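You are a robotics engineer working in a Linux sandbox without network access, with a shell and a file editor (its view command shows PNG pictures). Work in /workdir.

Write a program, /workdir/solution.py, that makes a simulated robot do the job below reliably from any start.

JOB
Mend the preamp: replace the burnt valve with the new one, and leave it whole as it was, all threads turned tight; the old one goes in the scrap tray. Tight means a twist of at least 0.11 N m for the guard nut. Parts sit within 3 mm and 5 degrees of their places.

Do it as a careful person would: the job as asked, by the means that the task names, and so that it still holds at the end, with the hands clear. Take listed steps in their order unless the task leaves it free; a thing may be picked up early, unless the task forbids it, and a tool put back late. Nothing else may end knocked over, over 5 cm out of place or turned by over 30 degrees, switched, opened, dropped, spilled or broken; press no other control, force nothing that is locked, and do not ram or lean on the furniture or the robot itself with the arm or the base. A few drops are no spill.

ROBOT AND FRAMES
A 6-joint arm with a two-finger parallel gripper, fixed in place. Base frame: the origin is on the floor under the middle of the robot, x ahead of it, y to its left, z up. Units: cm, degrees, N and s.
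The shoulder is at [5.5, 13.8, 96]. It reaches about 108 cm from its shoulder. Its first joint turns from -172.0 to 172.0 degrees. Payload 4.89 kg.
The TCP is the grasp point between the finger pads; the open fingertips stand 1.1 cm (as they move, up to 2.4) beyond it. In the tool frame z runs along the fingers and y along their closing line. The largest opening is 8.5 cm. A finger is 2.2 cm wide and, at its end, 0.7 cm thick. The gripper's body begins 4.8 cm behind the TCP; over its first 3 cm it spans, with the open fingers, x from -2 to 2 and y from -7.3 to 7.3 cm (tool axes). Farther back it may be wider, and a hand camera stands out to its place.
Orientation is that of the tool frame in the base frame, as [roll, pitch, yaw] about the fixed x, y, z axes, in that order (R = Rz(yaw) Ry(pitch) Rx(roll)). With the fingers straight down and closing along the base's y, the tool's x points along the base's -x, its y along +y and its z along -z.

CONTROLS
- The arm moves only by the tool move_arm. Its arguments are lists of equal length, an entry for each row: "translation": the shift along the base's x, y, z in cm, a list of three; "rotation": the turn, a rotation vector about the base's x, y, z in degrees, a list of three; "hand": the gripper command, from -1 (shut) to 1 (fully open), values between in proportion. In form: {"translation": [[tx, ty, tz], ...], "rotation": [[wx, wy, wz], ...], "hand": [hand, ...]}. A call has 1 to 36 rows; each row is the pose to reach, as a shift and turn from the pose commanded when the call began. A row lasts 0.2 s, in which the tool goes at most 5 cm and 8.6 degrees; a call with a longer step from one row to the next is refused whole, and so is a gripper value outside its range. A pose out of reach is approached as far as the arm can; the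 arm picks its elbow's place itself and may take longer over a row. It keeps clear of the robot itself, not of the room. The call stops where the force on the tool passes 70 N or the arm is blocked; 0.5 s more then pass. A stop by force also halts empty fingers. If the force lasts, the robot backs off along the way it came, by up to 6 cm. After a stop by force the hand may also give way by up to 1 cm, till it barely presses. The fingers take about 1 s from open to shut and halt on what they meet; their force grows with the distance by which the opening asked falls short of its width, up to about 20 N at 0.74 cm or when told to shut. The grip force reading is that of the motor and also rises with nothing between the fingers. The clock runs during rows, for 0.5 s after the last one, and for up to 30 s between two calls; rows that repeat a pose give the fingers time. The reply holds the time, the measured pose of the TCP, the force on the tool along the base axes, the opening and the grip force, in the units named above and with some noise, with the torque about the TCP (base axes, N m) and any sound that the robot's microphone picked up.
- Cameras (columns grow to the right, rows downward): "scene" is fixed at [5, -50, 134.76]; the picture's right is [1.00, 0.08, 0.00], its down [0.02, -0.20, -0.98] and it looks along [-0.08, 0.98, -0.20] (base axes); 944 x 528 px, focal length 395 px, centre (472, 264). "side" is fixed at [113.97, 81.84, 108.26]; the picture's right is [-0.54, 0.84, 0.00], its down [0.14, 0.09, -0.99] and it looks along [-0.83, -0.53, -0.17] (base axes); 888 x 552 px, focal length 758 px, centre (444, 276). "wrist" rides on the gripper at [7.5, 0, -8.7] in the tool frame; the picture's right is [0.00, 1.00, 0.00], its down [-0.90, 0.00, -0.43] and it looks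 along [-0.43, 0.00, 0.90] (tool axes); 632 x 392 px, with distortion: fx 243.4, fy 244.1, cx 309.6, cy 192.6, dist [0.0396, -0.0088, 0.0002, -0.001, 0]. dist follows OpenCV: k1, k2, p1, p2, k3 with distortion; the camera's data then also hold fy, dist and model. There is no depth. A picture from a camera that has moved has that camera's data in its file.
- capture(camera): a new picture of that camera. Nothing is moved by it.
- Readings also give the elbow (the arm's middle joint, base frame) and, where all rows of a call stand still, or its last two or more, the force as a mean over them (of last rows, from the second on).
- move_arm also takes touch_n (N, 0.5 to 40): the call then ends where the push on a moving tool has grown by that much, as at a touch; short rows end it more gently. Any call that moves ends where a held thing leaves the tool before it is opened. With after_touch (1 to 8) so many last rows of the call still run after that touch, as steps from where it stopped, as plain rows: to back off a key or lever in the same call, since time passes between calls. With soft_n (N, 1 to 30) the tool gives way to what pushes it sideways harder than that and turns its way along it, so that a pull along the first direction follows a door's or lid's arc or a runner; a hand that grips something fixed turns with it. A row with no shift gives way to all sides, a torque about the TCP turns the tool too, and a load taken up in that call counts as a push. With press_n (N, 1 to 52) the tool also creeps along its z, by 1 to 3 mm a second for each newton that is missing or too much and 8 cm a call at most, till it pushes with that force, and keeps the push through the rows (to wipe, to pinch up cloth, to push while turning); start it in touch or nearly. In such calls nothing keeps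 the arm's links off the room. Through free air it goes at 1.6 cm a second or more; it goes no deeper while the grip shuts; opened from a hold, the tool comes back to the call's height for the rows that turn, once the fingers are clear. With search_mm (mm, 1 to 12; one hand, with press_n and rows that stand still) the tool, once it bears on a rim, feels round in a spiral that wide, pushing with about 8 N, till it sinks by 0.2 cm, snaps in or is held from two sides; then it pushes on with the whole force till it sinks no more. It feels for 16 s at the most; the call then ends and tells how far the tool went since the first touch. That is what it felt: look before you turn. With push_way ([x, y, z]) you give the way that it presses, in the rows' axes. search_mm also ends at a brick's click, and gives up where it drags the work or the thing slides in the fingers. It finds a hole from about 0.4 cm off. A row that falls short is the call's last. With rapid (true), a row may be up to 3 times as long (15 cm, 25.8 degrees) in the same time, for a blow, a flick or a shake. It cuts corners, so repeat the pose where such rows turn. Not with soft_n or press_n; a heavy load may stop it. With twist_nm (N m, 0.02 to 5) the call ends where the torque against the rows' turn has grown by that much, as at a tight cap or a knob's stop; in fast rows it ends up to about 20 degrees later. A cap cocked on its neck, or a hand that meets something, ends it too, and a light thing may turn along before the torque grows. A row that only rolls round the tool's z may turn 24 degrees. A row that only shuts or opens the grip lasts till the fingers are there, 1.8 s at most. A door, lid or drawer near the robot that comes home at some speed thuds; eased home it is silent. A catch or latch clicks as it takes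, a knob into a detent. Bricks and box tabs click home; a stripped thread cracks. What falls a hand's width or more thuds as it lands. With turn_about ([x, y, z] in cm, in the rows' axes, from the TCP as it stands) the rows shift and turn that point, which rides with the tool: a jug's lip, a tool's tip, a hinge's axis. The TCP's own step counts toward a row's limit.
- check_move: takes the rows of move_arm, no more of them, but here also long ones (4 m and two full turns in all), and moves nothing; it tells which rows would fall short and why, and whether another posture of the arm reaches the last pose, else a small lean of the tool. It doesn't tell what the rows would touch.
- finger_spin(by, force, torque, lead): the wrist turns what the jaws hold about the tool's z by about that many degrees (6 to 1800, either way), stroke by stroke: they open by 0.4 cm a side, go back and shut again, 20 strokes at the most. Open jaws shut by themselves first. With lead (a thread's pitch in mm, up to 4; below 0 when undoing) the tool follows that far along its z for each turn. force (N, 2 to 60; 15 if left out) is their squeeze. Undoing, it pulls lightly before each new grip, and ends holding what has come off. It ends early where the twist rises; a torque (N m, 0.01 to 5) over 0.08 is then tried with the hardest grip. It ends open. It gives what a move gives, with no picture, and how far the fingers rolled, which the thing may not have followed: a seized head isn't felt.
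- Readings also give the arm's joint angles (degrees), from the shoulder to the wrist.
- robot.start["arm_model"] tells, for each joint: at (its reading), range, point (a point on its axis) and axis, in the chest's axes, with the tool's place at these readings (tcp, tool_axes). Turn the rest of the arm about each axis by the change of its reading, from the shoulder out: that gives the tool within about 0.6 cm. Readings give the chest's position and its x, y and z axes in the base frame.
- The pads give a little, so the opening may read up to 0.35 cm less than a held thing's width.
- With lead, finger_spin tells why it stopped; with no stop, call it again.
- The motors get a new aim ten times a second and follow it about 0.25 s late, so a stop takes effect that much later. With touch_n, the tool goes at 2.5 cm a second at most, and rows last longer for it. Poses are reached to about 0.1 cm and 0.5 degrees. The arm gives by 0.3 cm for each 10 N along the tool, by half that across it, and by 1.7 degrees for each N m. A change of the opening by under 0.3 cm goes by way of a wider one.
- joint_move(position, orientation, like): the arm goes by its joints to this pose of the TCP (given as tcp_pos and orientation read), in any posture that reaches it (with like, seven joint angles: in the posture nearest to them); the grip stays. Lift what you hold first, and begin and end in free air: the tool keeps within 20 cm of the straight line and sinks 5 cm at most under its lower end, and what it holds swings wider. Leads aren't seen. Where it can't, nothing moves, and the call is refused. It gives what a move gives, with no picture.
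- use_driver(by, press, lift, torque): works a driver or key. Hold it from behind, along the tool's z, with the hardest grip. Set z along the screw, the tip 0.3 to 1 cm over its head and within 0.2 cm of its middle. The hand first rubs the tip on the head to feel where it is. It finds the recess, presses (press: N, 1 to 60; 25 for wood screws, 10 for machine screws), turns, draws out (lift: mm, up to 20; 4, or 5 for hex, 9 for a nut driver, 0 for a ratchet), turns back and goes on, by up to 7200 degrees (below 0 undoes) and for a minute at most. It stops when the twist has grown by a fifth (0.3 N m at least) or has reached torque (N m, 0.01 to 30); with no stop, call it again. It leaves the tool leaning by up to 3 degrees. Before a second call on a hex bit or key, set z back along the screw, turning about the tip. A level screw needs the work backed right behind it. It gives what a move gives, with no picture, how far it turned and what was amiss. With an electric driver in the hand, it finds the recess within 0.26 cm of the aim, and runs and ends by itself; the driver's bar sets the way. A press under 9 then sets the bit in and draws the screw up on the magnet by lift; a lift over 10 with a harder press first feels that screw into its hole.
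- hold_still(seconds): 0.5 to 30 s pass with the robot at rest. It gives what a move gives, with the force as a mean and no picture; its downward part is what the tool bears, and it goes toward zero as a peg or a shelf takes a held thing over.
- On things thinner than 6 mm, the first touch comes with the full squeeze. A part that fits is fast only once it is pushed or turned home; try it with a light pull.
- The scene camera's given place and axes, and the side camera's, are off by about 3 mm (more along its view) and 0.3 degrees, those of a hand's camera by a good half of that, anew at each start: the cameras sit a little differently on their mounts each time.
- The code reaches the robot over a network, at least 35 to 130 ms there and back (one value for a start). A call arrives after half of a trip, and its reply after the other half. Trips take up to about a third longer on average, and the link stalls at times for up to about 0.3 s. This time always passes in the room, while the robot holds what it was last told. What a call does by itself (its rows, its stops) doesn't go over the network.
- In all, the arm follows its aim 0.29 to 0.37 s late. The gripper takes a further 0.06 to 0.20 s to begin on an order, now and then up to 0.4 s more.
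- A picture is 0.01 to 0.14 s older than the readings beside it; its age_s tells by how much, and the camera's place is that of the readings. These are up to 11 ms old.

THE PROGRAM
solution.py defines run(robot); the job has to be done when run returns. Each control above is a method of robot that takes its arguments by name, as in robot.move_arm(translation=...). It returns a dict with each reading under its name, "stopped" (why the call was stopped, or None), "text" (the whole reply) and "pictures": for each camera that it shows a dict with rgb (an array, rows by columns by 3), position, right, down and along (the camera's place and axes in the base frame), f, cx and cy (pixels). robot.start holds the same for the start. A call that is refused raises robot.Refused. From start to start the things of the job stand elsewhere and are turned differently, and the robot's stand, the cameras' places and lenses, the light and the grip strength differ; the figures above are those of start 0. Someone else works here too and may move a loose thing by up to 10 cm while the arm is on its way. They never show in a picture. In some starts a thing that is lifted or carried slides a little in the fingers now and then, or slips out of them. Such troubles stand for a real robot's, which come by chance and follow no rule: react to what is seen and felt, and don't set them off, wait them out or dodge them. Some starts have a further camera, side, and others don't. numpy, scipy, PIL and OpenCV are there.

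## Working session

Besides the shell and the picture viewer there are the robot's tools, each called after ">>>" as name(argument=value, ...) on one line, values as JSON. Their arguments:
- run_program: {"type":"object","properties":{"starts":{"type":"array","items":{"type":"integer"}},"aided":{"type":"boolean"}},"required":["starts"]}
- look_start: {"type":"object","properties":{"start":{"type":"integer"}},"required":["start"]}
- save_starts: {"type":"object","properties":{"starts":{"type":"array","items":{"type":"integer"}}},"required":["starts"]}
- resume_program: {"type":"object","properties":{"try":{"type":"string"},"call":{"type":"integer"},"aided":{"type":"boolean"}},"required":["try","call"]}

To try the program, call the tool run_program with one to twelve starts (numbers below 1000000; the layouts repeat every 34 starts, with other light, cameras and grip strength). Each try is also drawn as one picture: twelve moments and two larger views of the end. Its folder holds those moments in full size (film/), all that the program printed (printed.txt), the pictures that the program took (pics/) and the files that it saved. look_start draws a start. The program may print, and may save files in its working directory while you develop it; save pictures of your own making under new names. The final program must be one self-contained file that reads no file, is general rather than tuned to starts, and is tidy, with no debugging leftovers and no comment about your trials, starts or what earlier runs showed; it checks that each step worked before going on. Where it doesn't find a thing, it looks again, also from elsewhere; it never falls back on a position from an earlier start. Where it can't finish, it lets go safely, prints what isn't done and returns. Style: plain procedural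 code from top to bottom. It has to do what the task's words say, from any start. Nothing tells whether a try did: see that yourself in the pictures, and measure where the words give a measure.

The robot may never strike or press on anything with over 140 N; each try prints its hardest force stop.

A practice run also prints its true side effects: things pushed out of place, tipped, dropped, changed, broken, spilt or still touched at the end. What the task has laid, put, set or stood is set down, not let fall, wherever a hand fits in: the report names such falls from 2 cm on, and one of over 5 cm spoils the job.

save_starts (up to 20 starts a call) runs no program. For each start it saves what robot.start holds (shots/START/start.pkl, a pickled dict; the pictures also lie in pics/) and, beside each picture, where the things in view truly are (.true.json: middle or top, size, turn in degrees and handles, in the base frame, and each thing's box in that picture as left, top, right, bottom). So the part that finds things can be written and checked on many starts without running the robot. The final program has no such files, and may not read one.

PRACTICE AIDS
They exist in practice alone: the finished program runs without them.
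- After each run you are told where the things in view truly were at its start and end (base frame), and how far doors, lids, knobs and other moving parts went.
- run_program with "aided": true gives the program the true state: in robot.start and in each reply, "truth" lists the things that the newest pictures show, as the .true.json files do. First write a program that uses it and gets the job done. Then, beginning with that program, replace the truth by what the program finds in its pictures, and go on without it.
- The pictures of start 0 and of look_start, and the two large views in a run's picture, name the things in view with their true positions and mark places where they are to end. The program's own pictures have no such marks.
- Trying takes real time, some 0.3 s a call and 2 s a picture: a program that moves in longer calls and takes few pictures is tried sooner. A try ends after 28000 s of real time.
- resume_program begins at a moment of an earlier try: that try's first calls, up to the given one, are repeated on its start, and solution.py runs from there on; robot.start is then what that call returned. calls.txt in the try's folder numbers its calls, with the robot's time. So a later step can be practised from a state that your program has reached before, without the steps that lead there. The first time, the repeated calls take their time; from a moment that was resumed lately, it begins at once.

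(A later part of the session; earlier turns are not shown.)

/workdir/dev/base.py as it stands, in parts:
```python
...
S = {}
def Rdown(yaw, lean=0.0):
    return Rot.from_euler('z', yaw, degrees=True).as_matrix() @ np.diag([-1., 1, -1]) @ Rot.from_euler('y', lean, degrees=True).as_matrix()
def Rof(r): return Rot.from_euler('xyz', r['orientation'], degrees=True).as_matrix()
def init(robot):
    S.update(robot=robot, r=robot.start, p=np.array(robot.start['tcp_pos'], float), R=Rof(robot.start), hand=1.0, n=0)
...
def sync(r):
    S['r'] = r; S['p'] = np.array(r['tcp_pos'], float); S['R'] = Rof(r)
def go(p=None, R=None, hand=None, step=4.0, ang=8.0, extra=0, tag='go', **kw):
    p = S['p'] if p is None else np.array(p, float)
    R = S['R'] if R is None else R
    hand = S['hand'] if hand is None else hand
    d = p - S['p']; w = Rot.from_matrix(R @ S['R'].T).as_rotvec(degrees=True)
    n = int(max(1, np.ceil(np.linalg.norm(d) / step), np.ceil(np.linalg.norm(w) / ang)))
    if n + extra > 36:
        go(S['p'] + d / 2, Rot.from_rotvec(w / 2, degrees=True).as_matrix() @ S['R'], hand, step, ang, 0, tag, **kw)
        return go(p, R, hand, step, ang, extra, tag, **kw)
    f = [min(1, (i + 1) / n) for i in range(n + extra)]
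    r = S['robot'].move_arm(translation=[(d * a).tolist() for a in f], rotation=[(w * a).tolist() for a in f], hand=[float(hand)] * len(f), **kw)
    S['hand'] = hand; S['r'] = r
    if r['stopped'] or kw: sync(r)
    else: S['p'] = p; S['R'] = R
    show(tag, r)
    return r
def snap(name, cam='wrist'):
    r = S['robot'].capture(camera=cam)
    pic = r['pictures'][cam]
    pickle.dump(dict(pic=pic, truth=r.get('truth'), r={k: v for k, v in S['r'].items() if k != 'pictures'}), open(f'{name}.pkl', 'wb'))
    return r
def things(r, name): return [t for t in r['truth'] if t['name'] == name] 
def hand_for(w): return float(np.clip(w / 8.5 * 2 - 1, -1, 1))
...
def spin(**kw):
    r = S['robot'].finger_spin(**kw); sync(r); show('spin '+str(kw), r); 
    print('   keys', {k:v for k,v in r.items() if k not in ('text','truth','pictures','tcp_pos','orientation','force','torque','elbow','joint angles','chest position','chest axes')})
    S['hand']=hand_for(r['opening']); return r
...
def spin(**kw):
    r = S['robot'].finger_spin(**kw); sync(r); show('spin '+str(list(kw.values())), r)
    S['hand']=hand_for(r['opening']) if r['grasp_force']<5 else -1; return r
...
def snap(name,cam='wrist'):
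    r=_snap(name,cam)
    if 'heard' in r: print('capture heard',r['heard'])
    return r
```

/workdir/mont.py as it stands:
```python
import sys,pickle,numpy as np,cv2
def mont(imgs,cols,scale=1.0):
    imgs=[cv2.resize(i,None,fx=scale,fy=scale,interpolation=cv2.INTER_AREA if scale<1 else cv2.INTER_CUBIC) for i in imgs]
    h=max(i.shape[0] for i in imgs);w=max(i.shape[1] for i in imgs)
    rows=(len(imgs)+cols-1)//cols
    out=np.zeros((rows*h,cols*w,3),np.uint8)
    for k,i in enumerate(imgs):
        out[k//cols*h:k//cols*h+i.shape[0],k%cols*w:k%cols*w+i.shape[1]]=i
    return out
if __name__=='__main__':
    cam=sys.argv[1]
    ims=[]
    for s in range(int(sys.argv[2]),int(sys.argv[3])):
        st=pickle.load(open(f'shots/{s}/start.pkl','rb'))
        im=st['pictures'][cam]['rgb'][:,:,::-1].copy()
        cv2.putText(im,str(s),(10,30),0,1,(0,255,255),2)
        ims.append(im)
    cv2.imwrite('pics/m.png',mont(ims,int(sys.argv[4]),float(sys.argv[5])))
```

>>> run_program(starts=[2,4,7,11,13,16], aided=true)

```text
start 2: the program ran to its end; ended at 36 s after 26 calls; force stops 0; side effects: none; picture: runs/018_start2/film.png
truly, at the start (base frame, cm): valve preamp middle [58.5, 46.4, 81.6], turned -31.0 degrees; valve shield middle [61.7, 44.9, 82.8], turned -31.0 degrees; valve guard middle [61.7, 44.9, 83.2], turned -31.0 degrees; new valve middle [68.7, 36.1, 79.2], turned -31.0 degrees; guard nut middle [58.6, 46.8, 87.1], turned -31.0 degrees; guard nut middle [64.8, 43.1, 87.1], turned -31.0 degrees; scrap top [61.5, 62.9, 76.4], turned -29.0 degrees
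truly, at the end (base frame, cm): valve preamp middle [58.5, 46.4, 81.6], turned -31.0 degrees; valve shield middle [61.7, 44.9, 82.8], turned -31.0 degrees; valve guard middle [61.7, 44.9, 83.2], turned -31.0 degrees; new valve middle [68.7, 36.1, 79.2], turned -31.0 degrees; guard nut middle [58.6, 46.8, 87.1], turned -31.0 degrees; guard nut middle [64.8, 43.1, 87.1], turned -31.0 degrees; scrap top [61.5, 62.9, 76.4], turned -29.0 degrees; valve holder middle [69.9, 38.0, 76.6], turned -31.0 degrees; scrap tray middle [61.5, 62.9, 77.1], turned -29.0 degrees; tool drawer middle [70.3, 47.0, 62.3], slid to 0.0 (shut 0.0, open 32.0); open pedal shell middle [88.0, 73.2, 77.8], turned -69.0 degrees; pedal circuit board middle [100.1, 64.7, 77.0], turned -41.0 degrees; pliers middle [67.0, 77.7, 76.8], turned -17.0 degrees
truly, parts that move: tool drawer slides from 0 (shut) to 320 (open) mm: 0 at the start, 0 to 0 on the way, 0 at the end
# shut 30.4 [61.71, 44.89, 100.03] [-179.9, 0.1, -134.9] F [-0.09, -0.08, 0.21] T [0.03, -0.05, -0.04] w 0.02 23.7

start 4: the program ran to its end; ended at 33 s after 26 calls; force stops 0; side effects: none; picture: runs/018_start4/film.png
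truly, at the start (base frame, cm): valve preamp middle [68.3, 45.6, 81.6], turned -55.0 degrees; valve shield middle [70.6, 42.9, 82.8], turned -55.0 degrees; valve guard middle [70.6, 43.0, 83.2], turned -55.0 degrees; new valve middle [89.9, 32.4, 79.2], turned -17.0 degrees; guard nut middle [68.6, 45.9, 87.1], turned -55.0 degrees; guard nut middle [72.7, 40.0, 87.1], turned -55.0 degrees; scrap top [84.3, 49.9, 76.4], turned 3.0 degrees
truly, at the end (base frame, cm): valve preamp middle [68.3, 45.6, 81.6], turned -55.0 degrees; valve shield middle [70.6, 42.9, 82.8], turned -55.0 degrees; valve guard middle [70.6, 43.0, 83.2], turned -55.0 degrees; new valve middle [89.9, 32.4, 79.2], turned -17.0 degrees; guard nut middle [68.6, 45.9, 87.1], turned -55.0 degrees; guard nut middle [72.7, 40.0, 87.1], turned -55.0 degrees; scrap top [84.3, 49.9, 76.4], turned 3.0 degrees; valve holder middle [90.6, 34.5, 76.6], turned -17.0 degrees; scrap tray middle [84.3, 49.9, 77.1], turned 3.0 degrees; tool drawer middle [84.5, 39.9, 62.3], slid to 0.0 (shut 0.0, open 32.0); pedal circuit board middle [114.2, 57.6, 77.0], turned -41.0 degrees; open pedal shell middle [102.2, 66.1, 77.8], turned -69.0 degrees; pliers middle [81.2, 70.7, 76.8], turned -17.0 degrees
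truly, parts that move: tool drawer slides from 0 (shut) to 320 (open) mm: 0 at the start, 0 to 0 on the way, 0 at the end
# shut 28.4 [70.6, 43.01, 100.08] [179.9, 0.0, -135.0] F [0.06, -0.08, -0.05] T [0.01, -0.01, 0.03] w 0.02 20.4

start 7: the program ran to its end; ended at 36 s after 26 calls; force stops 0; side effects: none; picture: runs/018_start7/film.png
truly, at the start (base frame, cm): valve preamp middle [70.5, 39.6, 81.6], turned -49.0 degrees; valve shield middle [73.1, 37.2, 82.8], turned -49.0 degrees; valve guard middle [73.1, 37.2, 83.2], turned -49.0 degrees; new valve middle [88.0, 31.0, 79.2], turned -38.0 degrees; guard nut middle [70.7, 39.9, 87.1], turned -49.0 degrees; guard nut middle [75.4, 34.5, 87.1], turned -49.0 degrees; scrap top [83.9, 50.8, 76.4], turned -102.0 degrees
truly, at the end (base frame, cm): valve preamp middle [70.5, 39.6, 81.6], turned -49.0 degrees; valve shield middle [73.1, 37.2, 82.8], turned -49.0 degrees; valve guard middle [73.1, 37.2, 83.2], turned -49.0 degrees; new valve middle [88.0, 31.0, 79.2], turned -38.0 degrees; guard nut middle [70.7, 39.9, 87.1], turned -49.0 degrees; guard nut middle [75.4, 34.5, 87.1], turned -49.0 degrees; scrap top [83.9, 50.8, 76.4], turned -102.0 degrees; valve holder middle [89.3, 32.7, 76.6], turned -38.0 degrees; scrap tray middle [83.9, 50.8, 77.1], turned -102.0 degrees; tool drawer middle [80.9, 36.4, 62.3], slid to 0.0 (shut 0.0, open 32.0); pedal circuit board middle [110.6, 54.1, 77.0], turned -41.0 degrees; open pedal shell middle [98.6, 62.6, 77.8], turned -69.0 degrees; pliers middle [77.6, 67.2, 76.8], turned -17.0 degrees; block battery middle [124.4, 50.3, 78.4], turned -10.0 degrees; rechargeable cell middle [128.7, 41.1, 77.1], turned -45.0 degrees; heat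 knob middle [117.0, 65.5, 82.2], turned to 0.0 degrees (shut 0.0, open 270.0)
truly, parts that move: tool drawer slides from 0 (shut) to 320 (open) mm: 0 at the start, 0 to 0 on the way, 0 at the end; heat knob turns from 0 (shut) to 270 (open) degrees: 0 at the start, 0 to 0 on the way, 0 at the end
# shut 30.5 [73.04, 37.17, 100.0] [179.9, 0.0, -135.1] F [0.0, -0.19, 0.0] T [-0.01, -0.03, 0.01] w 0.0 34.2

start 11: the program ran to its end; ended at 37 s after 26 calls; force stops 0; side effects: none; picture: runs/018_start11/film.png
truly, at the start (base frame, cm): valve preamp middle [80.4, 43.5, 81.6], turned -44.0 degrees; valve shield middle [83.2, 41.3, 82.8], turned -44.0 degrees; valve guard middle [83.2, 41.3, 83.2], turned -44.0 degrees; new valve middle [65.5, 27.5, 79.2], turned -54.0 degrees; guard nut middle [80.7, 43.8, 87.1], turned -44.0 degrees; guard nut middle [85.8, 38.8, 87.1], turned -44.0 degrees; scrap top [57.8, 39.3, 76.4], turned -13.0 degrees
truly, at the end (base frame, cm): valve preamp middle [80.4, 43.5, 81.6], turned -44.0 degrees; valve shield middle [83.2, 41.3, 82.8], turned -44.0 degrees; valve guard middle [83.2, 41.3, 83.2], turned -44.0 degrees; new valve middle [65.5, 27.5, 79.2], turned -54.0 degrees; guard nut middle [80.7, 43.8, 87.1], turned -44.0 degrees; guard nut middle [85.8, 38.8, 87.1], turned -44.0 degrees; scrap top [57.8, 39.3, 76.4], turned -13.0 degrees; valve holder middle [67.3, 28.8, 76.6], turned -54.0 degrees; scrap tray middle [57.8, 39.3, 77.1], turned -13.0 degrees; tool drawer middle [77.4, 32.9, 62.3], slid to 0.0 (shut 0.0, open 32.0); pliers middle [74.1, 63.6, 76.8], turned -17.0 degrees; open pedal shell middle [95.1, 59.1, 77.8], turned -69.0 degrees
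truly, parts that move: tool drawer slides from 0 (shut) to 320 (open) mm: 0 at the start, 0 to 0 on the way, 0 at the end; heat knob turns from 0 (shut) to 270 (open) degrees: 0 at the start, 0 to 0 on the way, 0 at the end; soldering station switch turns from -12 (shut) to 12 (open) degrees: -12 at the start, -12 to -12 on the way, -12 at the end
# shut 30.5 [81.8, 39.98, 99.99] [-179.9, 0.3, -134.9] F [-0.06, 0.02, -0.15] T [-0.02, 0.01, -0.04] w 0.02 28.4

start 13: the program ran to its end; ended at 37 s after 26 calls; force stops 0; side effects: none; picture: runs/018_start13/film.png
truly, at the start (base frame, cm): valve preamp middle [76.0, 41.0, 81.6], turned 1.0 degrees; valve shield middle [79.5, 41.5, 82.8], turned 1.0 degrees; valve guard middle [79.5, 41.5, 83.2], turned 1.0 degrees; new valve middle [85.5, 32.1, 79.2], turned -65.0 degrees; guard nut middle [75.9, 41.4, 87.1], turned 1.0 degrees; guard nut middle [83.1, 41.5, 87.1], turned 1.0 degrees; scrap top [62.0, 51.8, 76.4], turned -55.0 degrees
truly, at the end (base frame, cm): valve preamp middle [76.0, 41.0, 81.6], turned 1.0 degrees; valve shield middle [79.5, 41.5, 82.8], turned 1.0 degrees; valve guard middle [79.5, 41.5, 83.2], turned 1.0 degrees; new valve middle [85.5, 32.1, 79.2], turned -65.0 degrees; guard nut middle [75.9, 41.4, 87.1], turned 1.0 degrees; guard nut middle [83.1, 41.5, 87.1], turned 1.0 degrees; scrap top [62.0, 51.8, 76.4], turned -55.0 degrees; valve holder middle [87.5, 33.0, 76.6], turned -65.0 degrees; tool drawer middle [84.5, 39.9, 62.3], slid to 0.0 (shut 0.0, open 32.0); scrap tray middle [62.0, 51.8, 77.1], turned -55.0 degrees; open pedal shell middle [102.2, 66.1, 77.8], turned -69.0 degrees; pedal circuit board middle [114.2, 57.6, 77.0], turned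 -41.0 degrees; pliers middle [81.2, 70.7, 76.8], turned -17.0 degrees
truly, parts that move: tool drawer slides from 0 (shut) to 320 (open) mm: 0 at the start, 0 to 0 on the way, 0 at the end
# shut 31.5 [79.54, 41.5, 100.06] [-179.7, 0.0, -135.0] F [0.06, -0.14, -0.01] T [-0.02, 0.0, 0.05] w 0.0 29.3

start 16: the program ran to its end; ended at 36 s after 26 calls; force stops 0; side effects: none; picture: runs/018_start16/film.png
truly, at the start (base frame, cm): valve preamp middle [66.7, 29.4, 81.6], turned -46.0 degrees; valve shield middle [69.5, 27.2, 82.8], turned -46.0 degrees; valve guard middle [69.5, 27.2, 83.2], turned -46.0 degrees; new valve middle [65.7, 44.8, 79.2], turned -45.0 degrees; guard nut middle [67.0, 29.8, 87.1], turned -46.0 degrees; guard nut middle [72.0, 24.6, 87.1], turned -46.0 degrees; scrap top [57.8, 55.9, 76.4], turned 151.0 degrees
truly, at the end (base frame, cm): valve preamp middle [66.7, 29.4, 81.6], turned -46.0 degrees; valve shield middle [69.5, 27.2, 82.8], turned -46.0 degrees; valve guard middle [69.5, 27.2, 83.2], turned -46.0 degrees; new valve middle [65.7, 44.8, 79.2], turned -45.0 degrees; guard nut middle [67.0, 29.8, 87.1], turned -46.0 degrees; guard nut middle [72.0, 24.6, 87.1], turned -46.0 degrees; scrap top [57.8, 55.9, 76.4], turned 151.0 degrees; valve holder middle [67.3, 46.4, 76.6], turned -45.0 degrees; scrap tray middle [57.8, 55.9, 77.1], turned 151.0 degrees; open pedal shell middle [84.5, 69.7, 77.8], turned -69.0 degrees; pliers middle [63.5, 74.2, 76.8], turned -17.0 degrees; tool drawer middle [66.8, 43.5, 62.3], slid to 0.0 (shut 0.0, open 32.0); pedal circuit board middle [96.5, 61.2, 77.0], turned -41.0 degrees; solder reel middle [94.8, 77.1, 77.4], turned -25.0 degrees; notebook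 middle [75.0, 89.1, 76.6], turned 32.0 degrees; block battery middle [110.3, 57.3, 78.4], turned -10.0 degrees
truly, parts that move: tool drawer slides from 0 (shut) to 320 (open) mm: 0 at the start, 0 to 0 on the way, 0 at the end
# shut 30.1 [69.46, 27.28, 100.04] [-179.8, 0.0, -134.8] F [-0.05, -0.06, 0.12] T [-0.01, -0.01, 0.03] w 0.0 27.2
```

```bash
cd /workdir; cat > v2.py <<'E'
import sys,pickle,cv2,numpy as np,os,glob
from mont import mont
cols=int(sys.argv[1]);sc=float(sys.argv[2]);crop=sys.argv[3]
ims=[];G=float(os.environ.get('G',1))
for f in sys.argv[4:]:
    d=pickle.load(open(f,'rb'))
    im=d['pic']['rgb'][:,:,::-1].copy()
    im=(255*(im/255.)**G).astype(np.uint8)
    if crop!='-':
        x0,y0,x1,y1=map(int,crop.split(','));im=im[y0:y1,x0:x1].copy()
    im=cv2.resize(im,None,fx=sc,fy=sc,interpolation=cv2.INTER_CUBIC)
    cv2.putText(im,f.replace('runs/','').replace('.pkl','').replace('start',''),(5,16),0,.55,(0,255,255),1)
    ims.append(im)
cv2.imwrite('pics/v.png',mont(ims,cols))
E
python3 v2.py 3 1 0,0,632,300 runs/018_*/s0.pkl
```

```text
(no output)
```

View /workdir/pics/v.png

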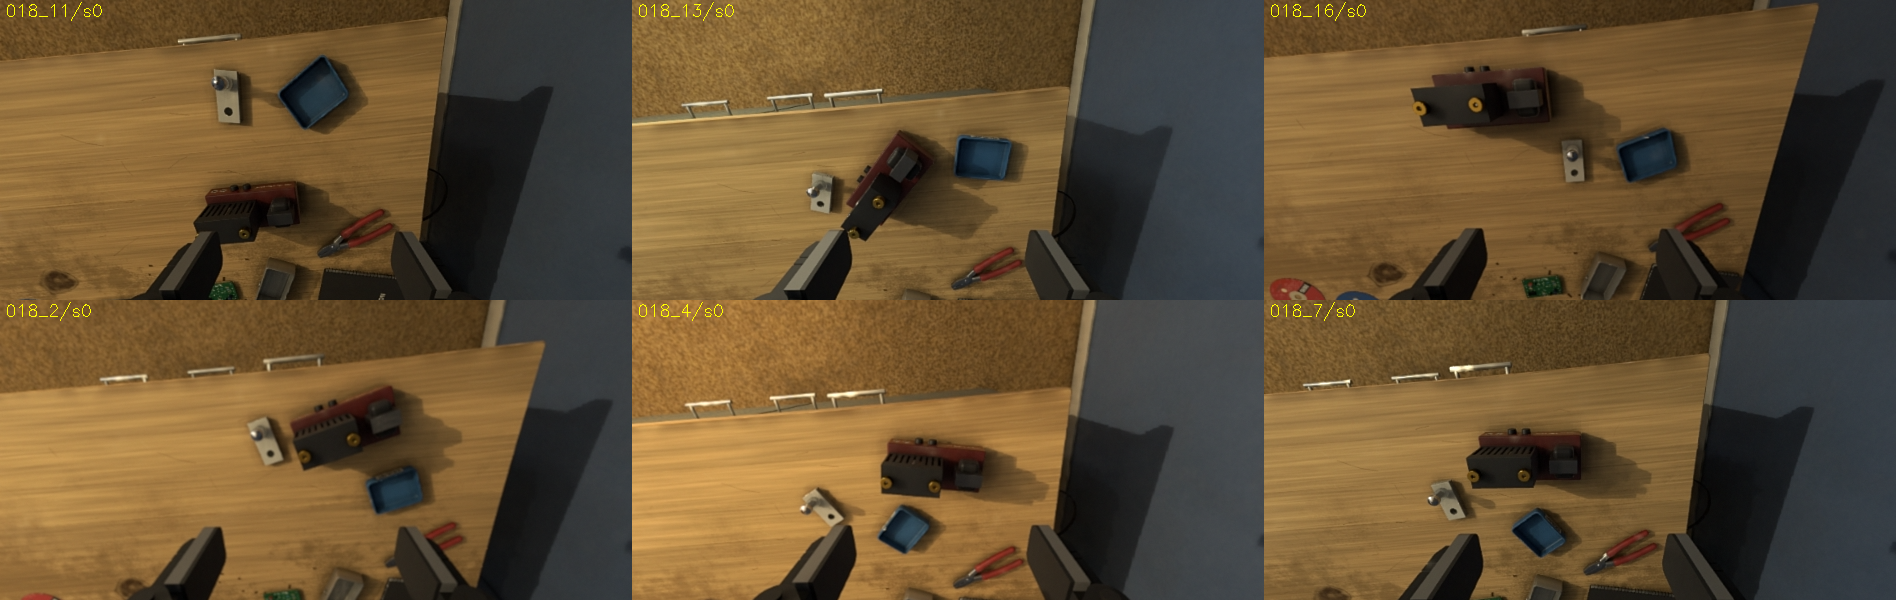

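```bash
cd /workdir; cat > dev/aided1.py <<'E'
K={}
def see(tag):
    S['n']+=1
    q=snap(f"{S['n']:03d}_{tag}")
    for t in q['truth']:
        if t['name']!='guard nut' and 'centre' in t:
            if t['name'] in K and t['name'] not in S.get('held','') and np.linalg.norm(np.subtract(t['centre'],K[t['name']]['centre']))>.6: print('MOVED',tag,t['name'],K[t['name']]['centre'],t['centre'],t.get('yaw'),t.get('tilt'))
            K[t['name']]=t
    K['nuts']=things(q,'guard nut')
    return q
def cen(name,near=None):
    if name=='guard nut': return min(K['nuts'],key=lambda t:np.linalg.norm(np.subtract(t['centre'],near)))
    return K[name]
def settle(p,R=None,tol=0.04,n=8):
    R=S['R'] if R is None else R
    p=np.array(p,float)
    r=go(p,R,extra=2)
    for k in range(n):
        e=p-np.array(r['tcp_pos']); w=Rot.from_matrix(R@Rof(r).T).as_rotvec(degrees=True)
        if np.linalg.norm(e[:2])<tol and abs(e[2])<.12 and np.linalg.norm(w)<.5: break
        r=go(S['p']+.7*e,Rot.from_rotvec(.5*w,degrees=True).as_matrix()@S['R'],extra=1)
    return r
def travel(xy,z,psi,hand=None,zt=92):
    zt=max(zt,z)
    if S['p'][2]<zt: go([*S['p'][:2],zt],step=2.5)
    cur=np.degrees(np.arctan2(-S['R'][1,0],-S['R'][0,0])); cur=(cur-30+180)%360+30-180
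    if abs(psi-cur)>150: go(R=Rdown((psi+cur)/2))
    go([xy[0],xy[1],zt],Rdown(psi),hand=hand); go([xy[0],xy[1],z],extra=1)
def inhand(name,tag):
    see(tag); r=robot_.hold_still(seconds=.5); t=cen(name,r['tcp_pos'])
    d=Rof(r).T@(np.array(t['centre'])-r['tcp_pos'])
    print('   inhand',tag,name,d.round(2),t['tilt'],'w',r['opening'],r['grasp_force'],r.get('heard',''))
    if r['opening']<.5: print('LOST',name,t); raise SystemExit
    return np.array(t['centre'])-r['tcp_pos']
def take(name,near,psi,dz,w):
    S['held']=''
    travel(near,near[2]+dz+8,psi,hand_for(w+2)); see('pre_'+name.split()[-1]); c=np.array(cen(name,near)['centre'])
    if name=='valve guard': psi+=((K[name]['yaw']-psi+90)%180-90)
    travel(c,c[2]+dz+4,psi,zt=0); see('pre2_'+name.split()[-1]); c=np.array(cen(name,near)['centre'])
    settle(c+[0,0,dz]); go(hand=-1,extra=2); S['held']=name; inhand(name,'grip')
def put(name,xy,zc,psi,zt,w):
    go([*S['p'][:2],zt],step=1); inhand(name,'lifted'); travel(xy,zt,psi,zt=zt); d=inhand(name,'carried')
    go([*xy,zc-d[2]+1]); go(S['p']+[0,0,-2],step=.2,touch_n=2); inhand(name,'down'); go(hand=hand_for(w+1.5),extra=1); go(S['p']+[0,0,7]); see('left_'+name.split()[-1]); S['held']=''
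def insert(name,xy,zrim,zseat,psi,zt):
    go([*S['p'][:2],zt],step=1); inhand(name,'lifted'); travel(xy,zt,psi,zt=zt); d=inhand(name,'carried')
    go([xy[0]-d[0],xy[1]-d[1],zrim-d[2]+1],step=.5,touch_n=2); d=inhand(name,'above')
    rng=np.random.default_rng(0)
    for k in range(14):
        o=rng.normal(size=2)*min(k,5)*.012
        settle([xy[0]-d[0]+o[0],xy[1]-d[1]+o[1],zrim-d[2]+.15],Rdown(psi))
        r=go([*S['p'][:2],zseat-d[2]-.3],step=.1,touch_n=2.5)
        if r['tcp_pos'][2]+d[2]<zseat+.15: print('   in after',k); return
        go(S['p']+[0,0,.25])
    print('NOT IN'); raise SystemExit
_show=show
def show(tag,r):
    if 'heard' in r or tag.startswith('spin') or (r['stopped'] and 'as much as was asked' not in r['stopped']): _show(tag,r)
def run(robot):
    global robot_; robot_=robot
    try: job(robot)
    except SystemExit:
        see('end'); go(S['p']+[0,0,8],hand=1); see('end2')
def job(robot):
    init(robot)
    go([S['p'][0],S['p'][1],112]); go([62,42,112],Rdown(40),extra=2); see('s0'); go([72,44,110],Rdown(40),extra=2); see('s1')
    th=K['valve guard']['yaw']; psi=th+180 if th<-40 else th
    D=np.array(K['tool drawer']['centre'][:2]); e=np.array([.707,-.707]); n=np.array([.707,.707])
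    occ=[np.array(K[k]['centre'][:2]) for k in('valve preamp','valve guard','valve holder','scrap tray')]
    spots=[]
    for s in np.arange(-5,40,1.):
        for d in (-3,5):
            p=D+s*e+d*n
            if all(np.linalg.norm(p-o)>15 for o in occ) and all(np.linalg.norm(p-o)>8 for o in spots) and np.linalg.norm(p-[6,0])<90: spots.append(p)
    nuts=[np.array(t['centre']) for t in K['nuts']]
    for i,c in enumerate(nuts):
        travel(c,93,psi,hand_for(3)); see('nut'); c=np.array(cen('guard nut',c)['centre'])
        settle(c+[0,0,2.0])
        for k in range(5):
            r=spin(by=-1800,force=15,lead=-0.8)
            if r['stopped']: break
        S['held']='guard nut'; go(S['p']+[0,0,1]); go(R=Rdown(psi)) if 0 else None
        put('guard nut',spots[i],76.6,psi,92,1.7)
    take('valve guard',K['valve guard']['centre'],psi,3.3,4.8); put('valve guard',spots[3],79.3,psi,95.5,4.8)
    take('valve shield',K['valve shield']['centre'],psi,3.0,2.9); put('valve shield',spots[2],78.9,psi,95,2.9)
    take('burnt valve',[*K['valve preamp']['centre'][:2]+3.5*np.array([np.cos(np.radians(th)),np.sin(np.radians(th))]),82.7],psi,2.3,2.1); sock=np.array(K['burnt valve']['centre'][:2])
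    put('burnt valve',K['scrap tray']['centre'][:2],79,40,94,2.1)
    travel(sock,91,psi,hand=1); see('socket'); travel(sock,91,th+90); see('socket2')
    take('new valve',K['new valve']['centre'],K['new valve']['yaw']+(psi-th),2.3,2.1)
    insert('new valve',sock,83.3,82.75,psi,94)
    go(S['p']+[0,0,-.3],step=.1,extra=2); go(hand=hand_for(4),extra=1); go(S['p']+[0,0,6]); see('valve_in')
    take('valve shield',K['valve shield']['centre'],psi,3.0,2.9)
    go([*S['p'][:2],95],step=2); travel(sock,95,psi,zt=95); d=inhand('valve shield','over'); settle([*(sock-d[:2]),91.7]); go(S['p']+[0,0,-3],step=.3,touch_n=2)
    insert('valve shield',sock,83.6,82.8,psi,88); go(hand=hand_for(4.4),extra=1); go(S['p']+[0,0,6]); see('shield_in')
    take('valve guard',K['valve guard']['centre'],psi,3.3,4.8); psi2=psi
    go([*S['p'][:2],95.5],step=2); travel(sock,95.5,psi,zt=95.5); d=inhand('valve guard','over'); settle([*(sock-d[:2]),94.5]); go(S['p']+[0,0,-5],step=.3,touch_n=2)
    insert('valve guard',sock,84.25,83.2,psi,89); go(hand=hand_for(6.5),extra=1); go(S['p']+[0,0,6]); see('guard_in')
    for i,c in enumerate(nuts):
        take('guard nut',[*spots[i],76.6],psi,2.0,1.7)
        insert('guard nut',c[:2],87.9,87.6,psi,92)
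        for k in range(5):
            r=spin(by=900,force=15,lead=0.8,torque=0.14)
            if r['stopped']: break
        go(S['p']+[0,0,4]); see('nut_in')
    print('DONE')
E
cat dev/base.py dev/aided1.py > solution.py
```

```text
(no output)
```

>>> run_program(starts=[1,2,3], aided=true)

```text
start 1: the program crashed; ended at 6 s after 5 calls; force stops 0; side effects: none; picture: runs/019_start1/film.png
truly, at the start (base frame, cm): valve preamp middle [70.9, 53.5, 81.6], turned -63.0 degrees; valve shield middle [72.9, 50.6, 82.8], turned -63.0 degrees; valve guard middle [72.9, 50.6, 83.2], turned -63.0 degrees; new valve middle [76.8, 33.9, 79.2], turned -48.0 degrees; guard nut middle [71.3, 53.8, 87.1], turned -63.0 degrees; guard nut middle [74.5, 47.4, 87.1], turned -63.0 degrees; scrap top [51.5, 51.1, 76.4], turned -52.0 degrees
truly, at the end (base frame, cm): valve preamp middle [70.9, 53.5, 81.6], turned -63.0 degrees; valve shield middle [72.9, 50.6, 82.8], turned -63.0 degrees; valve guard middle [72.9, 50.6, 83.2], turned -63.0 degrees; new valve middle [76.8, 33.9, 79.2], turned -48.0 degrees; guard nut middle [71.3, 53.8, 87.1], turned -63.0 degrees; guard nut middle [74.5, 47.4, 87.1], turned -63.0 degrees; scrap top [51.5, 51.1, 76.4], turned -52.0 degrees; valve holder middle [78.5, 35.4, 76.6], turned -48.0 degrees; scrap tray middle [51.5, 51.1, 77.1], turned -52.0 degrees; pliers middle [70.5, 74.2, 76.8], turned -17.0 degrees
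Traceback (most recent call last):
  File "solution.py", line 147, in run
    try: job(robot)
         ~~~^^^^^^^
  File "solution.py", line 154, in job
    D=np.array(K['tool drawer']['centre'][:2]); e=np.array([.707,-.707]); n=np.array([.707,.707])
               ~^^^^^^^^^^^^^^^
KeyError: 'tool drawer'

start 2: the program crashed; ended at 6 s after 5 calls; force stops 0; side effects: none; picture: runs/019_start2/film.png
truly, at the start (base frame, cm): valve preamp middle [58.5, 46.4, 81.6], turned -31.0 degrees; valve shield middle [61.7, 44.9, 82.8], turned -31.0 degrees; valve guard middle [61.7, 44.9, 83.2], turned -31.0 degrees; new valve middle [68.7, 36.1, 79.2], turned -31.0 degrees; guard nut middle [58.6, 46.8, 87.1], turned -31.0 degrees; guard nut middle [64.8, 43.1, 87.1], turned -31.0 degrees; scrap top [61.5, 62.9, 76.4], turned -29.0 degrees
truly, at the end (base frame, cm): valve preamp middle [58.5, 46.4, 81.6], turned -31.0 degrees; valve shield middle [61.7, 44.9, 82.8], turned -31.0 degrees; valve guard middle [61.7, 44.9, 83.2], turned -31.0 degrees; new valve middle [68.7, 36.1, 79.2], turned -31.0 degrees; guard nut middle [58.6, 46.8, 87.1], turned -31.0 degrees; guard nut middle [64.8, 43.1, 87.1], turned -31.0 degrees; scrap top [61.5, 62.9, 76.4], turned -29.0 degrees; valve holder middle [69.9, 38.0, 76.6], turned -31.0 degrees; scrap tray middle [61.5, 62.9, 77.1], turned -29.0 degrees
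Traceback (most recent call last):
  File "solution.py", line 147, in run
    try: job(robot)
         ~~~^^^^^^^
  File "solution.py", line 154, in job
    D=np.array(K['tool drawer']['centre'][:2]); e=np.array([.707,-.707]); n=np.array([.707,.707])
               ~^^^^^^^^^^^^^^^
KeyError: 'tool drawer'

start 3: the program crashed; ended at 6 s after 5 calls; force stops 0; side effects: none; picture: runs/019_start3/film.png
truly, at the start (base frame, cm): valve preamp middle [71.2, 39.1, 81.6], turned -33.0 degrees; valve shield middle [74.4, 37.6, 82.8], turned -33.0 degrees; valve guard middle [74.4, 37.6, 83.2], turned -33.0 degrees; new valve middle [76.8, 22.8, 79.2], turned -32.0 degrees; guard nut middle [71.4, 39.5, 87.1], turned -33.0 degrees; guard nut middle [77.4, 35.6, 87.1], turned -33.0 degrees; scrap top [57.2, 52.2, 76.4], turned -48.0 degrees; scrap tray middle [57.2, 52.2, 77.1], turned -48.0 degrees
truly, at the end (base frame, cm): valve preamp middle [71.2, 39.1, 81.6], turned -33.0 degrees; valve shield middle [74.4, 37.6, 82.8], turned -33.0 degrees; valve guard middle [74.4, 37.6, 83.2], turned -33.0 degrees; new valve middle [76.8, 22.8, 79.2], turned -32.0 degrees; guard nut middle [71.4, 39.5, 87.1], turned -33.0 degrees; guard nut middle [77.4, 35.6, 87.1], turned -33.0 degrees; scrap top [57.2, 52.2, 76.4], turned -48.0 degrees; scrap tray middle [57.2, 52.2, 77.1], turned -48.0 degrees; valve holder middle [77.9, 24.7, 76.6], turned -32.0 degrees; pliers middle [77.6, 67.2, 76.8], turned -17.0 degrees
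Traceback (most recent call last):
  File "solution.py", line 147, in run
    try: job(robot)
         ~~~^^^^^^^
  File "solution.py", line 154, in job
    D=np.array(K['tool drawer']['centre'][:2]); e=np.array([.707,-.707]); n=np.array([.707,.707])
               ~^^^^^^^^^^^^^^^
KeyError: 'tool drawer'
```

```bash
cd /workdir; python3 - <<'E'
s=open('dev/aided1.py').read()
s=s.replace("D=np.array(K['tool drawer']['centre'][:2]);","""for p in ([74,56,104],[85,50,100],[66,64,100]):
        if 'pliers' not in K: go(p,extra=1); see('s2')
    D=np.array(K['pliers']['centre'][:2])+[3.3,-30.7];""")
open('dev/aided1.py','w').write(s)
E
cat dev/base.py dev/aided1.py > solution.py
```

```text
(no output)
```

>>> run_program(starts=[1,2,3], aided=true)

```text
start 1: the program crashed; ended at 407 s after 39 calls; force stops 0; side effects: pa nut1 is still touched; picture: runs/020_start1/film.png
truly, at the start (base frame, cm): valve preamp middle [70.9, 53.5, 81.6], turned -63.0 degrees; valve shield middle [72.9, 50.6, 82.8], turned -63.0 degrees; valve guard middle [72.9, 50.6, 83.2], turned -63.0 degrees; new valve middle [76.8, 33.9, 79.2], turned -48.0 degrees; guard nut middle [71.3, 53.8, 87.1], turned -63.0 degrees; guard nut middle [74.5, 47.4, 87.1], turned -63.0 degrees; scrap top [51.5, 51.1, 76.4], turned -52.0 degrees
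truly, at the end (base frame, cm): valve preamp middle [70.9, 53.5, 81.6], turned -63.0 degrees; valve shield middle [72.9, 50.6, 82.8], turned -63.0 degrees; valve guard middle [72.9, 50.6, 83.2], turned -63.0 degrees; new valve middle [76.8, 33.9, 79.2], turned -48.0 degrees; guard nut middle [89.3, 23.7, 76.6], turned -67.0 degrees; guard nut middle [74.5, 47.4, 89.1], turned -5.0 degrees; scrap top [51.5, 51.1, 76.4], turned -52.0 degrees; valve holder middle [78.5, 35.4, 76.6], turned -48.0 degrees; scrap tray middle [51.5, 51.1, 77.1], turned -52.0 degrees; tool drawer middle [73.9, 43.5, 62.3], slid to 0.0 (shut 0.0, open 32.0); pliers middle [70.5, 74.2, 76.8], turned -17.0 degrees; open pedal shell middle [91.5, 69.7, 77.8], turned -69.0 degrees; pedal circuit board middle [103.6, 61.2, 77.0], turned -41.0 degrees; solder reel middle [101.8, 77.1, 77.4], turned -25.0 degrees; notebook middle [82.0, 89.1, 76.6], turned 32.0 degrees
truly, parts that move: tool drawer slides from 0 (shut) to 320 (open) mm: 0 at the start, 0 to 0 on the way, 0 at the end; heat knob turns from 0 (shut) to 270 (open) degrees: 0 at the start, 0 to 0 on the way, 0 at the end
# spin [-1800, 15, -0.8] 73.8 [71.27, 53.78, 89.21] [-179.5, 0.1, -3.0] F [0.09, -0.1, -0.13] T [-0.01, 0.02, 0.0] w 2.61 0.0  {'fingers rolled': -780.0, 'strokes': 5}
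# spin [-1800, 15, -0.8] 149.6 [71.26, 53.81, 89.43] [-179.9, 0.8, -3.3] F [0.14, -0.07, -0.02] T [0.0, -0.02, 0.02] w 2.61 0.0  {'fingers rolled': -900.0, 'strokes': 6}
# spin [-1800, 15, -0.8] 195.2 [71.3, 53.8, 90.04] [179.8, 0.7, -3.1] F [0.6, -0.6, 1.5] T [0.0, -0.03, 0.0] w 1.7 36.6 it has come off its thread and is still held {'fingers rolled': -540.0, 'strokes': 4}
   inhand lifted guard nut [-0.07 -0.    1.93] 1 w 1.7 37.0 
   inhand carried guard nut [ 0.01 -0.01  1.95] 1 w 1.7 37.0 
   inhand down guard nut [-0.05  0.03  1.94] 1 w 1.7 36.8 
# spin [-1800, 15, -0.8] 282.2 [74.47, 47.37, 89.35] [-179.5, 0.2, -3.6] F [-0.21, 0.0, 0.17] T [0.0, -0.01, 0.02] w 2.61 0.2  {'fingers rolled': -780.0, 'strokes': 5}
# spin [-1800, 15, -0.8] 359.3 [74.52, 47.39, 89.6] [179.8, 0.4, -4.0] F [-0.14, 0.02, -0.09] T [0.02, -0.03, -0.05] w 2.61 0.0  {'fingers rolled': -900.0, 'strokes': 6}
# spin [-1800, 15, -0.8] 405.7 [74.48, 47.38, 90.2] [179.6, 0.0, -4.4] F [0.2, -0.3, -0.6] T [0.02, 0.01, -0.02] w 1.65 37.0 it has come off its thread and is still held {'fingers rolled': -540.0, 'strokes': 4}
Traceback (most recent call last):
  File "solution.py", line 147, in run
    try: job(robot)
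         ~~~^^^^^^^
  File "solution.py", line 171, in job
    put('guard nut',spots[i],76.6,psi,92,1.7)
                    ~~~~~^^^
IndexError: list index out of range

start 2: the program ran to its end; ended at 29 s after 26 calls; force stops 0; side effects: none; picture: runs/020_start2/film.png
truly, at the start (base frame, cm): valve preamp middle [58.5, 46.4, 81.6], turned -31.0 degrees; valve shield middle [61.7, 44.9, 82.8], turned -31.0 degrees; valve guard middle [61.7, 44.9, 83.2], turned -31.0 degrees; new valve middle [68.7, 36.1, 79.2], turned -31.0 degrees; guard nut middle [58.6, 46.8, 87.1], turned -31.0 degrees; guard nut middle [64.8, 43.1, 87.1], turned -31.0 degrees; scrap top [61.5, 62.9, 76.4], turned -29.0 degrees
truly, at the end (base frame, cm): valve preamp middle [58.5, 46.4, 81.6], turned -31.0 degrees; valve shield middle [61.7, 44.9, 82.8], turned -31.0 degrees; valve guard middle [61.7, 44.9, 83.2], turned -31.0 degrees; new valve middle [68.7, 36.1, 79.2], turned -31.0 degrees; guard nut middle [58.6, 46.8, 87.1], turned -31.0 degrees; guard nut middle [64.8, 43.1, 87.1], turned -31.0 degrees; scrap top [61.5, 62.9, 76.4], turned -29.0 degrees; valve holder middle [69.9, 38.0, 76.6], turned -31.0 degrees; scrap tray middle [61.5, 62.9, 77.1], turned -29.0 degrees; tool drawer middle [70.3, 47.0, 62.3], slid to 0.0 (shut 0.0, open 32.0); pliers middle [67.0, 77.7, 76.8], turned -17.0 degrees
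truly, parts that move: tool drawer slides from 0 (shut) to 320 (open) mm: 0 at the start, 0 to 0 on the way, 0 at the end
# spin [-1800, 15, -0.8] 24.1 [58.3, 46.32, 90.09] [-179.5, -0.2, 149.0] F [-3.65, -5.62, 7.96] T [-0.01, -0.02, 0.0] w 0.0 22.8 the grip shut on nothing {'fingers rolled': 0.0, 'strokes': 0}
   inhand lifted guard nut [0.05 0.63 4.9 ] 0 w 0.0 22.3 
LOST guard nut {'name': 'guard nut', 'centre': [58.6, 46.8, 87.1], 'size': [1.7, 1.7, 1.2], 'yaw': -31.0, 'tilt': 0, 'foot_top_z': [86.5, 87.7]}

start 3: the program crashed; ended at 384 s after 41 calls; force stops 0; side effects: pa nut1 is still touched; picture: runs/020_start3/film.png
truly, at the start (base frame, cm): valve preamp middle [71.2, 39.1, 81.6], turned -33.0 degrees; valve shield middle [74.4, 37.6, 82.8], turned -33.0 degrees; valve guard middle [74.4, 37.6, 83.2], turned -33.0 degrees; new valve middle [76.8, 22.8, 79.2], turned -32.0 degrees; guard nut middle [71.4, 39.5, 87.1], turned -33.0 degrees; guard nut middle [77.4, 35.6, 87.1], turned -33.0 degrees; scrap top [57.2, 52.2, 76.4], turned -48.0 degrees; scrap tray middle [57.2, 52.2, 77.1], turned -48.0 degrees
truly, at the end (base frame, cm): valve preamp middle [71.2, 39.1, 81.6], turned -33.0 degrees; valve shield middle [74.4, 37.5, 82.8], turned -33.0 degrees; valve guard middle [74.4, 37.5, 83.2], turned -33.0 degrees; new valve middle [76.8, 22.8, 79.2], turned -32.0 degrees; guard nut middle [92.9, 20.2, 76.6], turned 144.0 degrees; guard nut middle [77.5, 35.6, 89.1], turned -20.0 degrees; scrap top [57.2, 52.2, 76.4], turned -48.0 degrees; valve holder middle [77.9, 24.7, 76.6], turned -32.0 degrees; tool drawer middle [80.9, 36.4, 62.3], slid to 0.0 (shut 0.0, open 32.0); scrap tray middle [57.2, 52.2, 77.1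], turned -48.0 degrees; pliers middle [77.6, 67.2, 76.8], turned -17.0 degrees; open pedal shell middle [98.6, 62.6, 77.8], turned -69.0 degrees; pedal circuit board middle [110.6, 54.1, 77.0], turned -41.0 degrees
truly, parts that move: tool drawer slides from 0 (shut) to 320 (open) mm: 0 at the start, 0 to 0 on the way, 0 at the end
# spin [-1800, 15, -0.8] 78.2 [71.31, 39.48, 89.49] [-179.6, 0.5, -2.8] F [-0.05, -0.05, -0.16] T [0.0, 0.0, 0.05] w 2.59 0.0  {'fingers rolled': -930.0, 'strokes': 6}
# spin [-1800, 15, -0.8] 152.2 [71.38, 39.52, 89.8] [179.8, 0.9, -12.7] F [-0.01, 0.02, -0.02] T [0.01, 0.0, 0.0] w 2.59 0.0  {'fingers rolled': -890.0, 'strokes': 6}
# spin [-1800, 15, -0.8] 183.2 [71.37, 39.52, 90.41] [179.8, 1.2, -13.1] F [-0.5, -0.3, 0.6] T [-0.02, 0.02, 0.0] w 1.68 22.9 it has come off its thread and is still held {'fingers rolled': -360.0, 'strokes': 3}
   inhand lifted guard nut [0.08 0.   2.27] 1 w 1.68 22.9 
MOVED carried rechargeable cell [128.7, 41.1, 77.1] [130.7, 39.1, 77.1] -45.0 0
   inhand carried guard nut [ 0.02 -0.04  2.31] 1 w 1.68 22.6 
   inhand down guard nut [ 0.06 -0.01  2.31] 1 w 1.68 22.7 
MOVED left_nut rechargeable cell [130.7, 39.1, 77.1] [128.7, 41.1, 77.1] -45.0 0
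MOVED left_nut rechargeable cell [128.7, 41.1, 77.1] [130.7, 39.1, 77.1] -45.0 0
MOVED left_nut rechargeable cell [130.7, 39.1, 77.1] [132.7, 37.1, 77.1] -45.0 0
# spin [-1800, 15, -0.8] 278.3 [77.45, 35.57, 89.46] [-179.6, 0.3, -12.8] F [0.04, 0.2, 0.07] T [0.0, -0.05, 0.03] w 2.59 0.2  {'fingers rolled': -920.0, 'strokes': 6}
# spin [-1800, 15, -0.8] 352.5 [77.48, 35.6, 89.62] [179.3, 0.5, -13.2] F [0.05, -0.01, 0.15] T [0.0, -0.03, -0.02] w 2.59 0.1  {'fingers rolled': -900.0, 'strokes': 6}
# spin [-1800, 15, -0.8] 383.5 [77.44, 35.59, 90.23] [179.3, 0.4, -13.3] F [-0.1, 0.5, -0.8] T [-0.02, 0.0, -0.02] w 1.68 22.9 it has come off its thread and is still held {'fingers rolled': -360.0, 'strokes': 3}
Traceback (most recent call last):
  File "solution.py", line 147, in run
    try: job(robot)
         ~~~^^^^^^^
  File "solution.py", line 171, in job
    put('guard nut',spots[i],76.6,psi,92,1.7)
                    ~~~~~^^^
IndexError: list index out of range
```

```bash
cd /workdir; cat runs/020_start2/calls.txt | sed -n 5,22p | tr '\n' ';'; ls runs/020_start2; python3 - <<'E'
import pickle,glob
for f in sorted(glob.glob('runs/020_start2/*.pkl')):
    d=pickle.load(open(f,'rb')); r=d['r']; print(f,r['tcp_pos'],r['orientation'],r['opening'],r['joint angles'])
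E
python3 v2.py 3 1 - runs/020_start2/00[3-6]*.pkl
```

```text
5 5.7 s capture;6 7.3 s move_arm;7 7.4 s capture;8 10.2 s move_arm;9 11.3 s move_arm;10 11.5 s capture;11 12.8 s move_arm;12 14.0 s move_arm;13 15.1 s move_arm;14 16.9 s move_arm;15 18.0 s move_arm;16 19.1 s move_arm;17 20.3 s move_arm;18 21.4 s move_arm;19 24.1 s finger_spin;20 25.0 s move_arm;21 25.9 s move_arm;22 26.1 s capture;001_s0.pkl
002_s1.pkl
003_s2.pkl
004_nut.pkl
005_lifted.pkl
006_end.pkl
007_end2.pkl
calls.txt
film
film.png
pics
printed.txt
solution.py
runs/020_start2/001_s0.pkl [62.03, 41.8, 111.98] [-179.9, 0.0, -139.9] 8.53 [25.7, 27.3, 0.0, 59.2, 86.6, 90.1, -14.4]
runs/020_start2/002_s1.pkl [71.94, 43.91, 109.97] [-179.9, 0.0, -139.9] 8.53 [23.9, 44.2, 0.0, 34.5, 78.8, 90.1, -16.1]
runs/020_start2/003_s2.pkl [73.46, 52.84, 105.41] [179.9, 0.4, -139.9] 8.53 [29.0, 65.2, 0.0, 1.1, 66.7, 89.8, -11.1]
runs/020_start2/004_nut.pkl [57.94, 43.71, 94.36] [-179.8, 0.3, 149.1] 3.03 [28.8, 28.5, 0.0, 83.7, 112.2, 90.3, 59.7]
runs/020_start2/005_lifted.pkl [58.35, 46.25, 92.01] [-179.6, -0.2, 149.0] 0.0 [30.4, 32.4, 0.0, 81.0, 113.0, 90.1, 61.4]
runs/020_start2/006_end.pkl [58.35, 46.25, 92.01] [-179.6, -0.2, 149.0] 0.0 [30.4, 32.4, 0.0, 81.0, 113.0, 90.1, 61.4]
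runs/020_start2/007_end2.pkl [58.32, 46.25, 99.88] [-179.5, -0.2, 149.0] 7.36 [30.4, 29.0, 0.0, 74.3, 102.8, 90.1, 61.5]
```

View /workdir/pics/v.png

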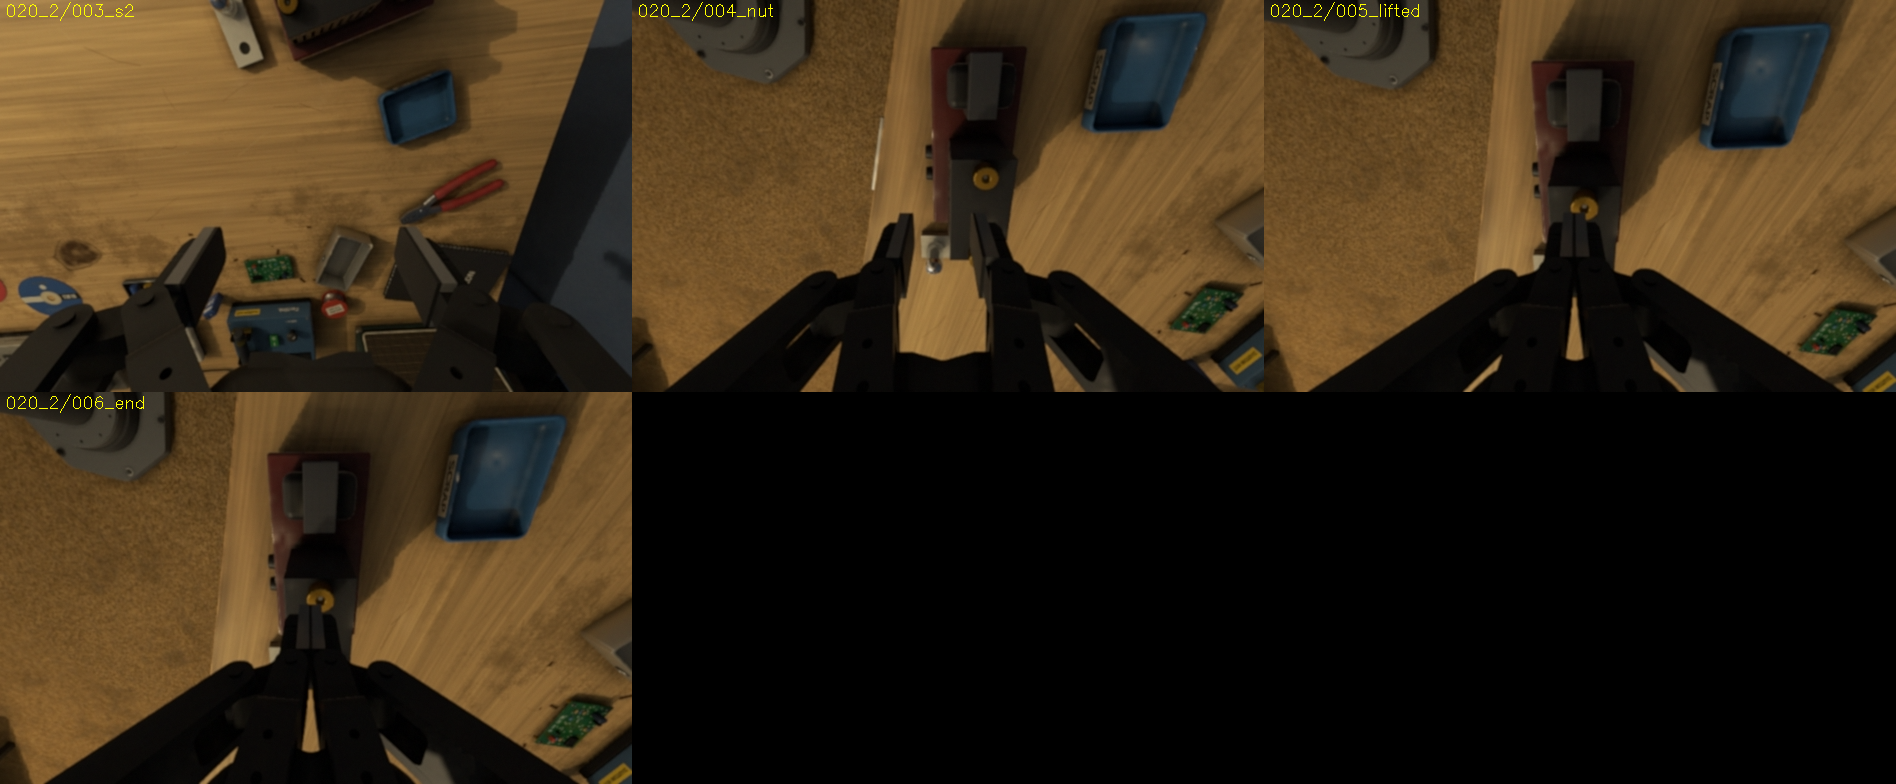

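```bash
cd /workdir; python3 - <<'E'
s=open('dev/aided1.py').read()
s=s[:s.index('def job(robot):')]
s=s.replace("    print('   inhand',tag,name,d.round(2),t['tilt'],'w',r['opening'],r['grasp_force'],r.get('heard',''))",
"""    if tag=='grip': S['d0']=d
    if np.linalg.norm(d-S['d0'])>.2 or t['tilt']>1: print('   inhand',r['t'],tag,name,d.round(2),t['tilt'],'w',r['opening'],r['grasp_force'],r.get('heard',''))""")
s=s.replace("if t['name'] in K and t['name'] not in","if t['name'] in K and 'cell' not in t['name'] and t['name'] not in")
s+='''
def job(robot):
    init(robot)
    go([S['p'][0],S['p'][1],112]); go([62,42,112],Rdown(40),extra=2); see('s0')
    if 'new valve' not in K: go([70,36,108],Rdown(40),extra=2); see('s1')
    for rep in range(3):
        v=K['new valve']; g=np.array(K['valve guard']['centre'])
        a=np.degrees(np.arctan2(*(np.array(v['centre'])-g)[1::-1])); psi=(a+180+120)%360-120
        if psi>180: psi-=180
        take('new valve',v['centre'],psi,2.3,2.1); c=np.array(K['new valve']['centre'])
        go(S['p']+[0,0,3],step=1); inhand('new valve','up3')
        go([*S['p'][:2],94],step=2); inhand('new valve','up')
        go([*g[:2],94]); inhand('new valve','there')
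        insert('new valve',c[:2],79.8,79.2,psi,94)
        go(hand=hand_for(4),extra=1); go(S['p']+[0,0,8]); see('valve_in')
    print('DONE',S['r']['t'])
'''
open('dev/aided2.py','w').write(s)
s=open('dev/base.py').read()
s=s.replace("if r['stopped'] or kw: sync(r)","if r['stopped'] or np.linalg.norm(p-r['tcp_pos'])>.6: sync(r)")
open('dev/base.py','w').write(s)
E
cat dev/base.py dev/aided2.py > solution.py
```

```text
(no output)
```

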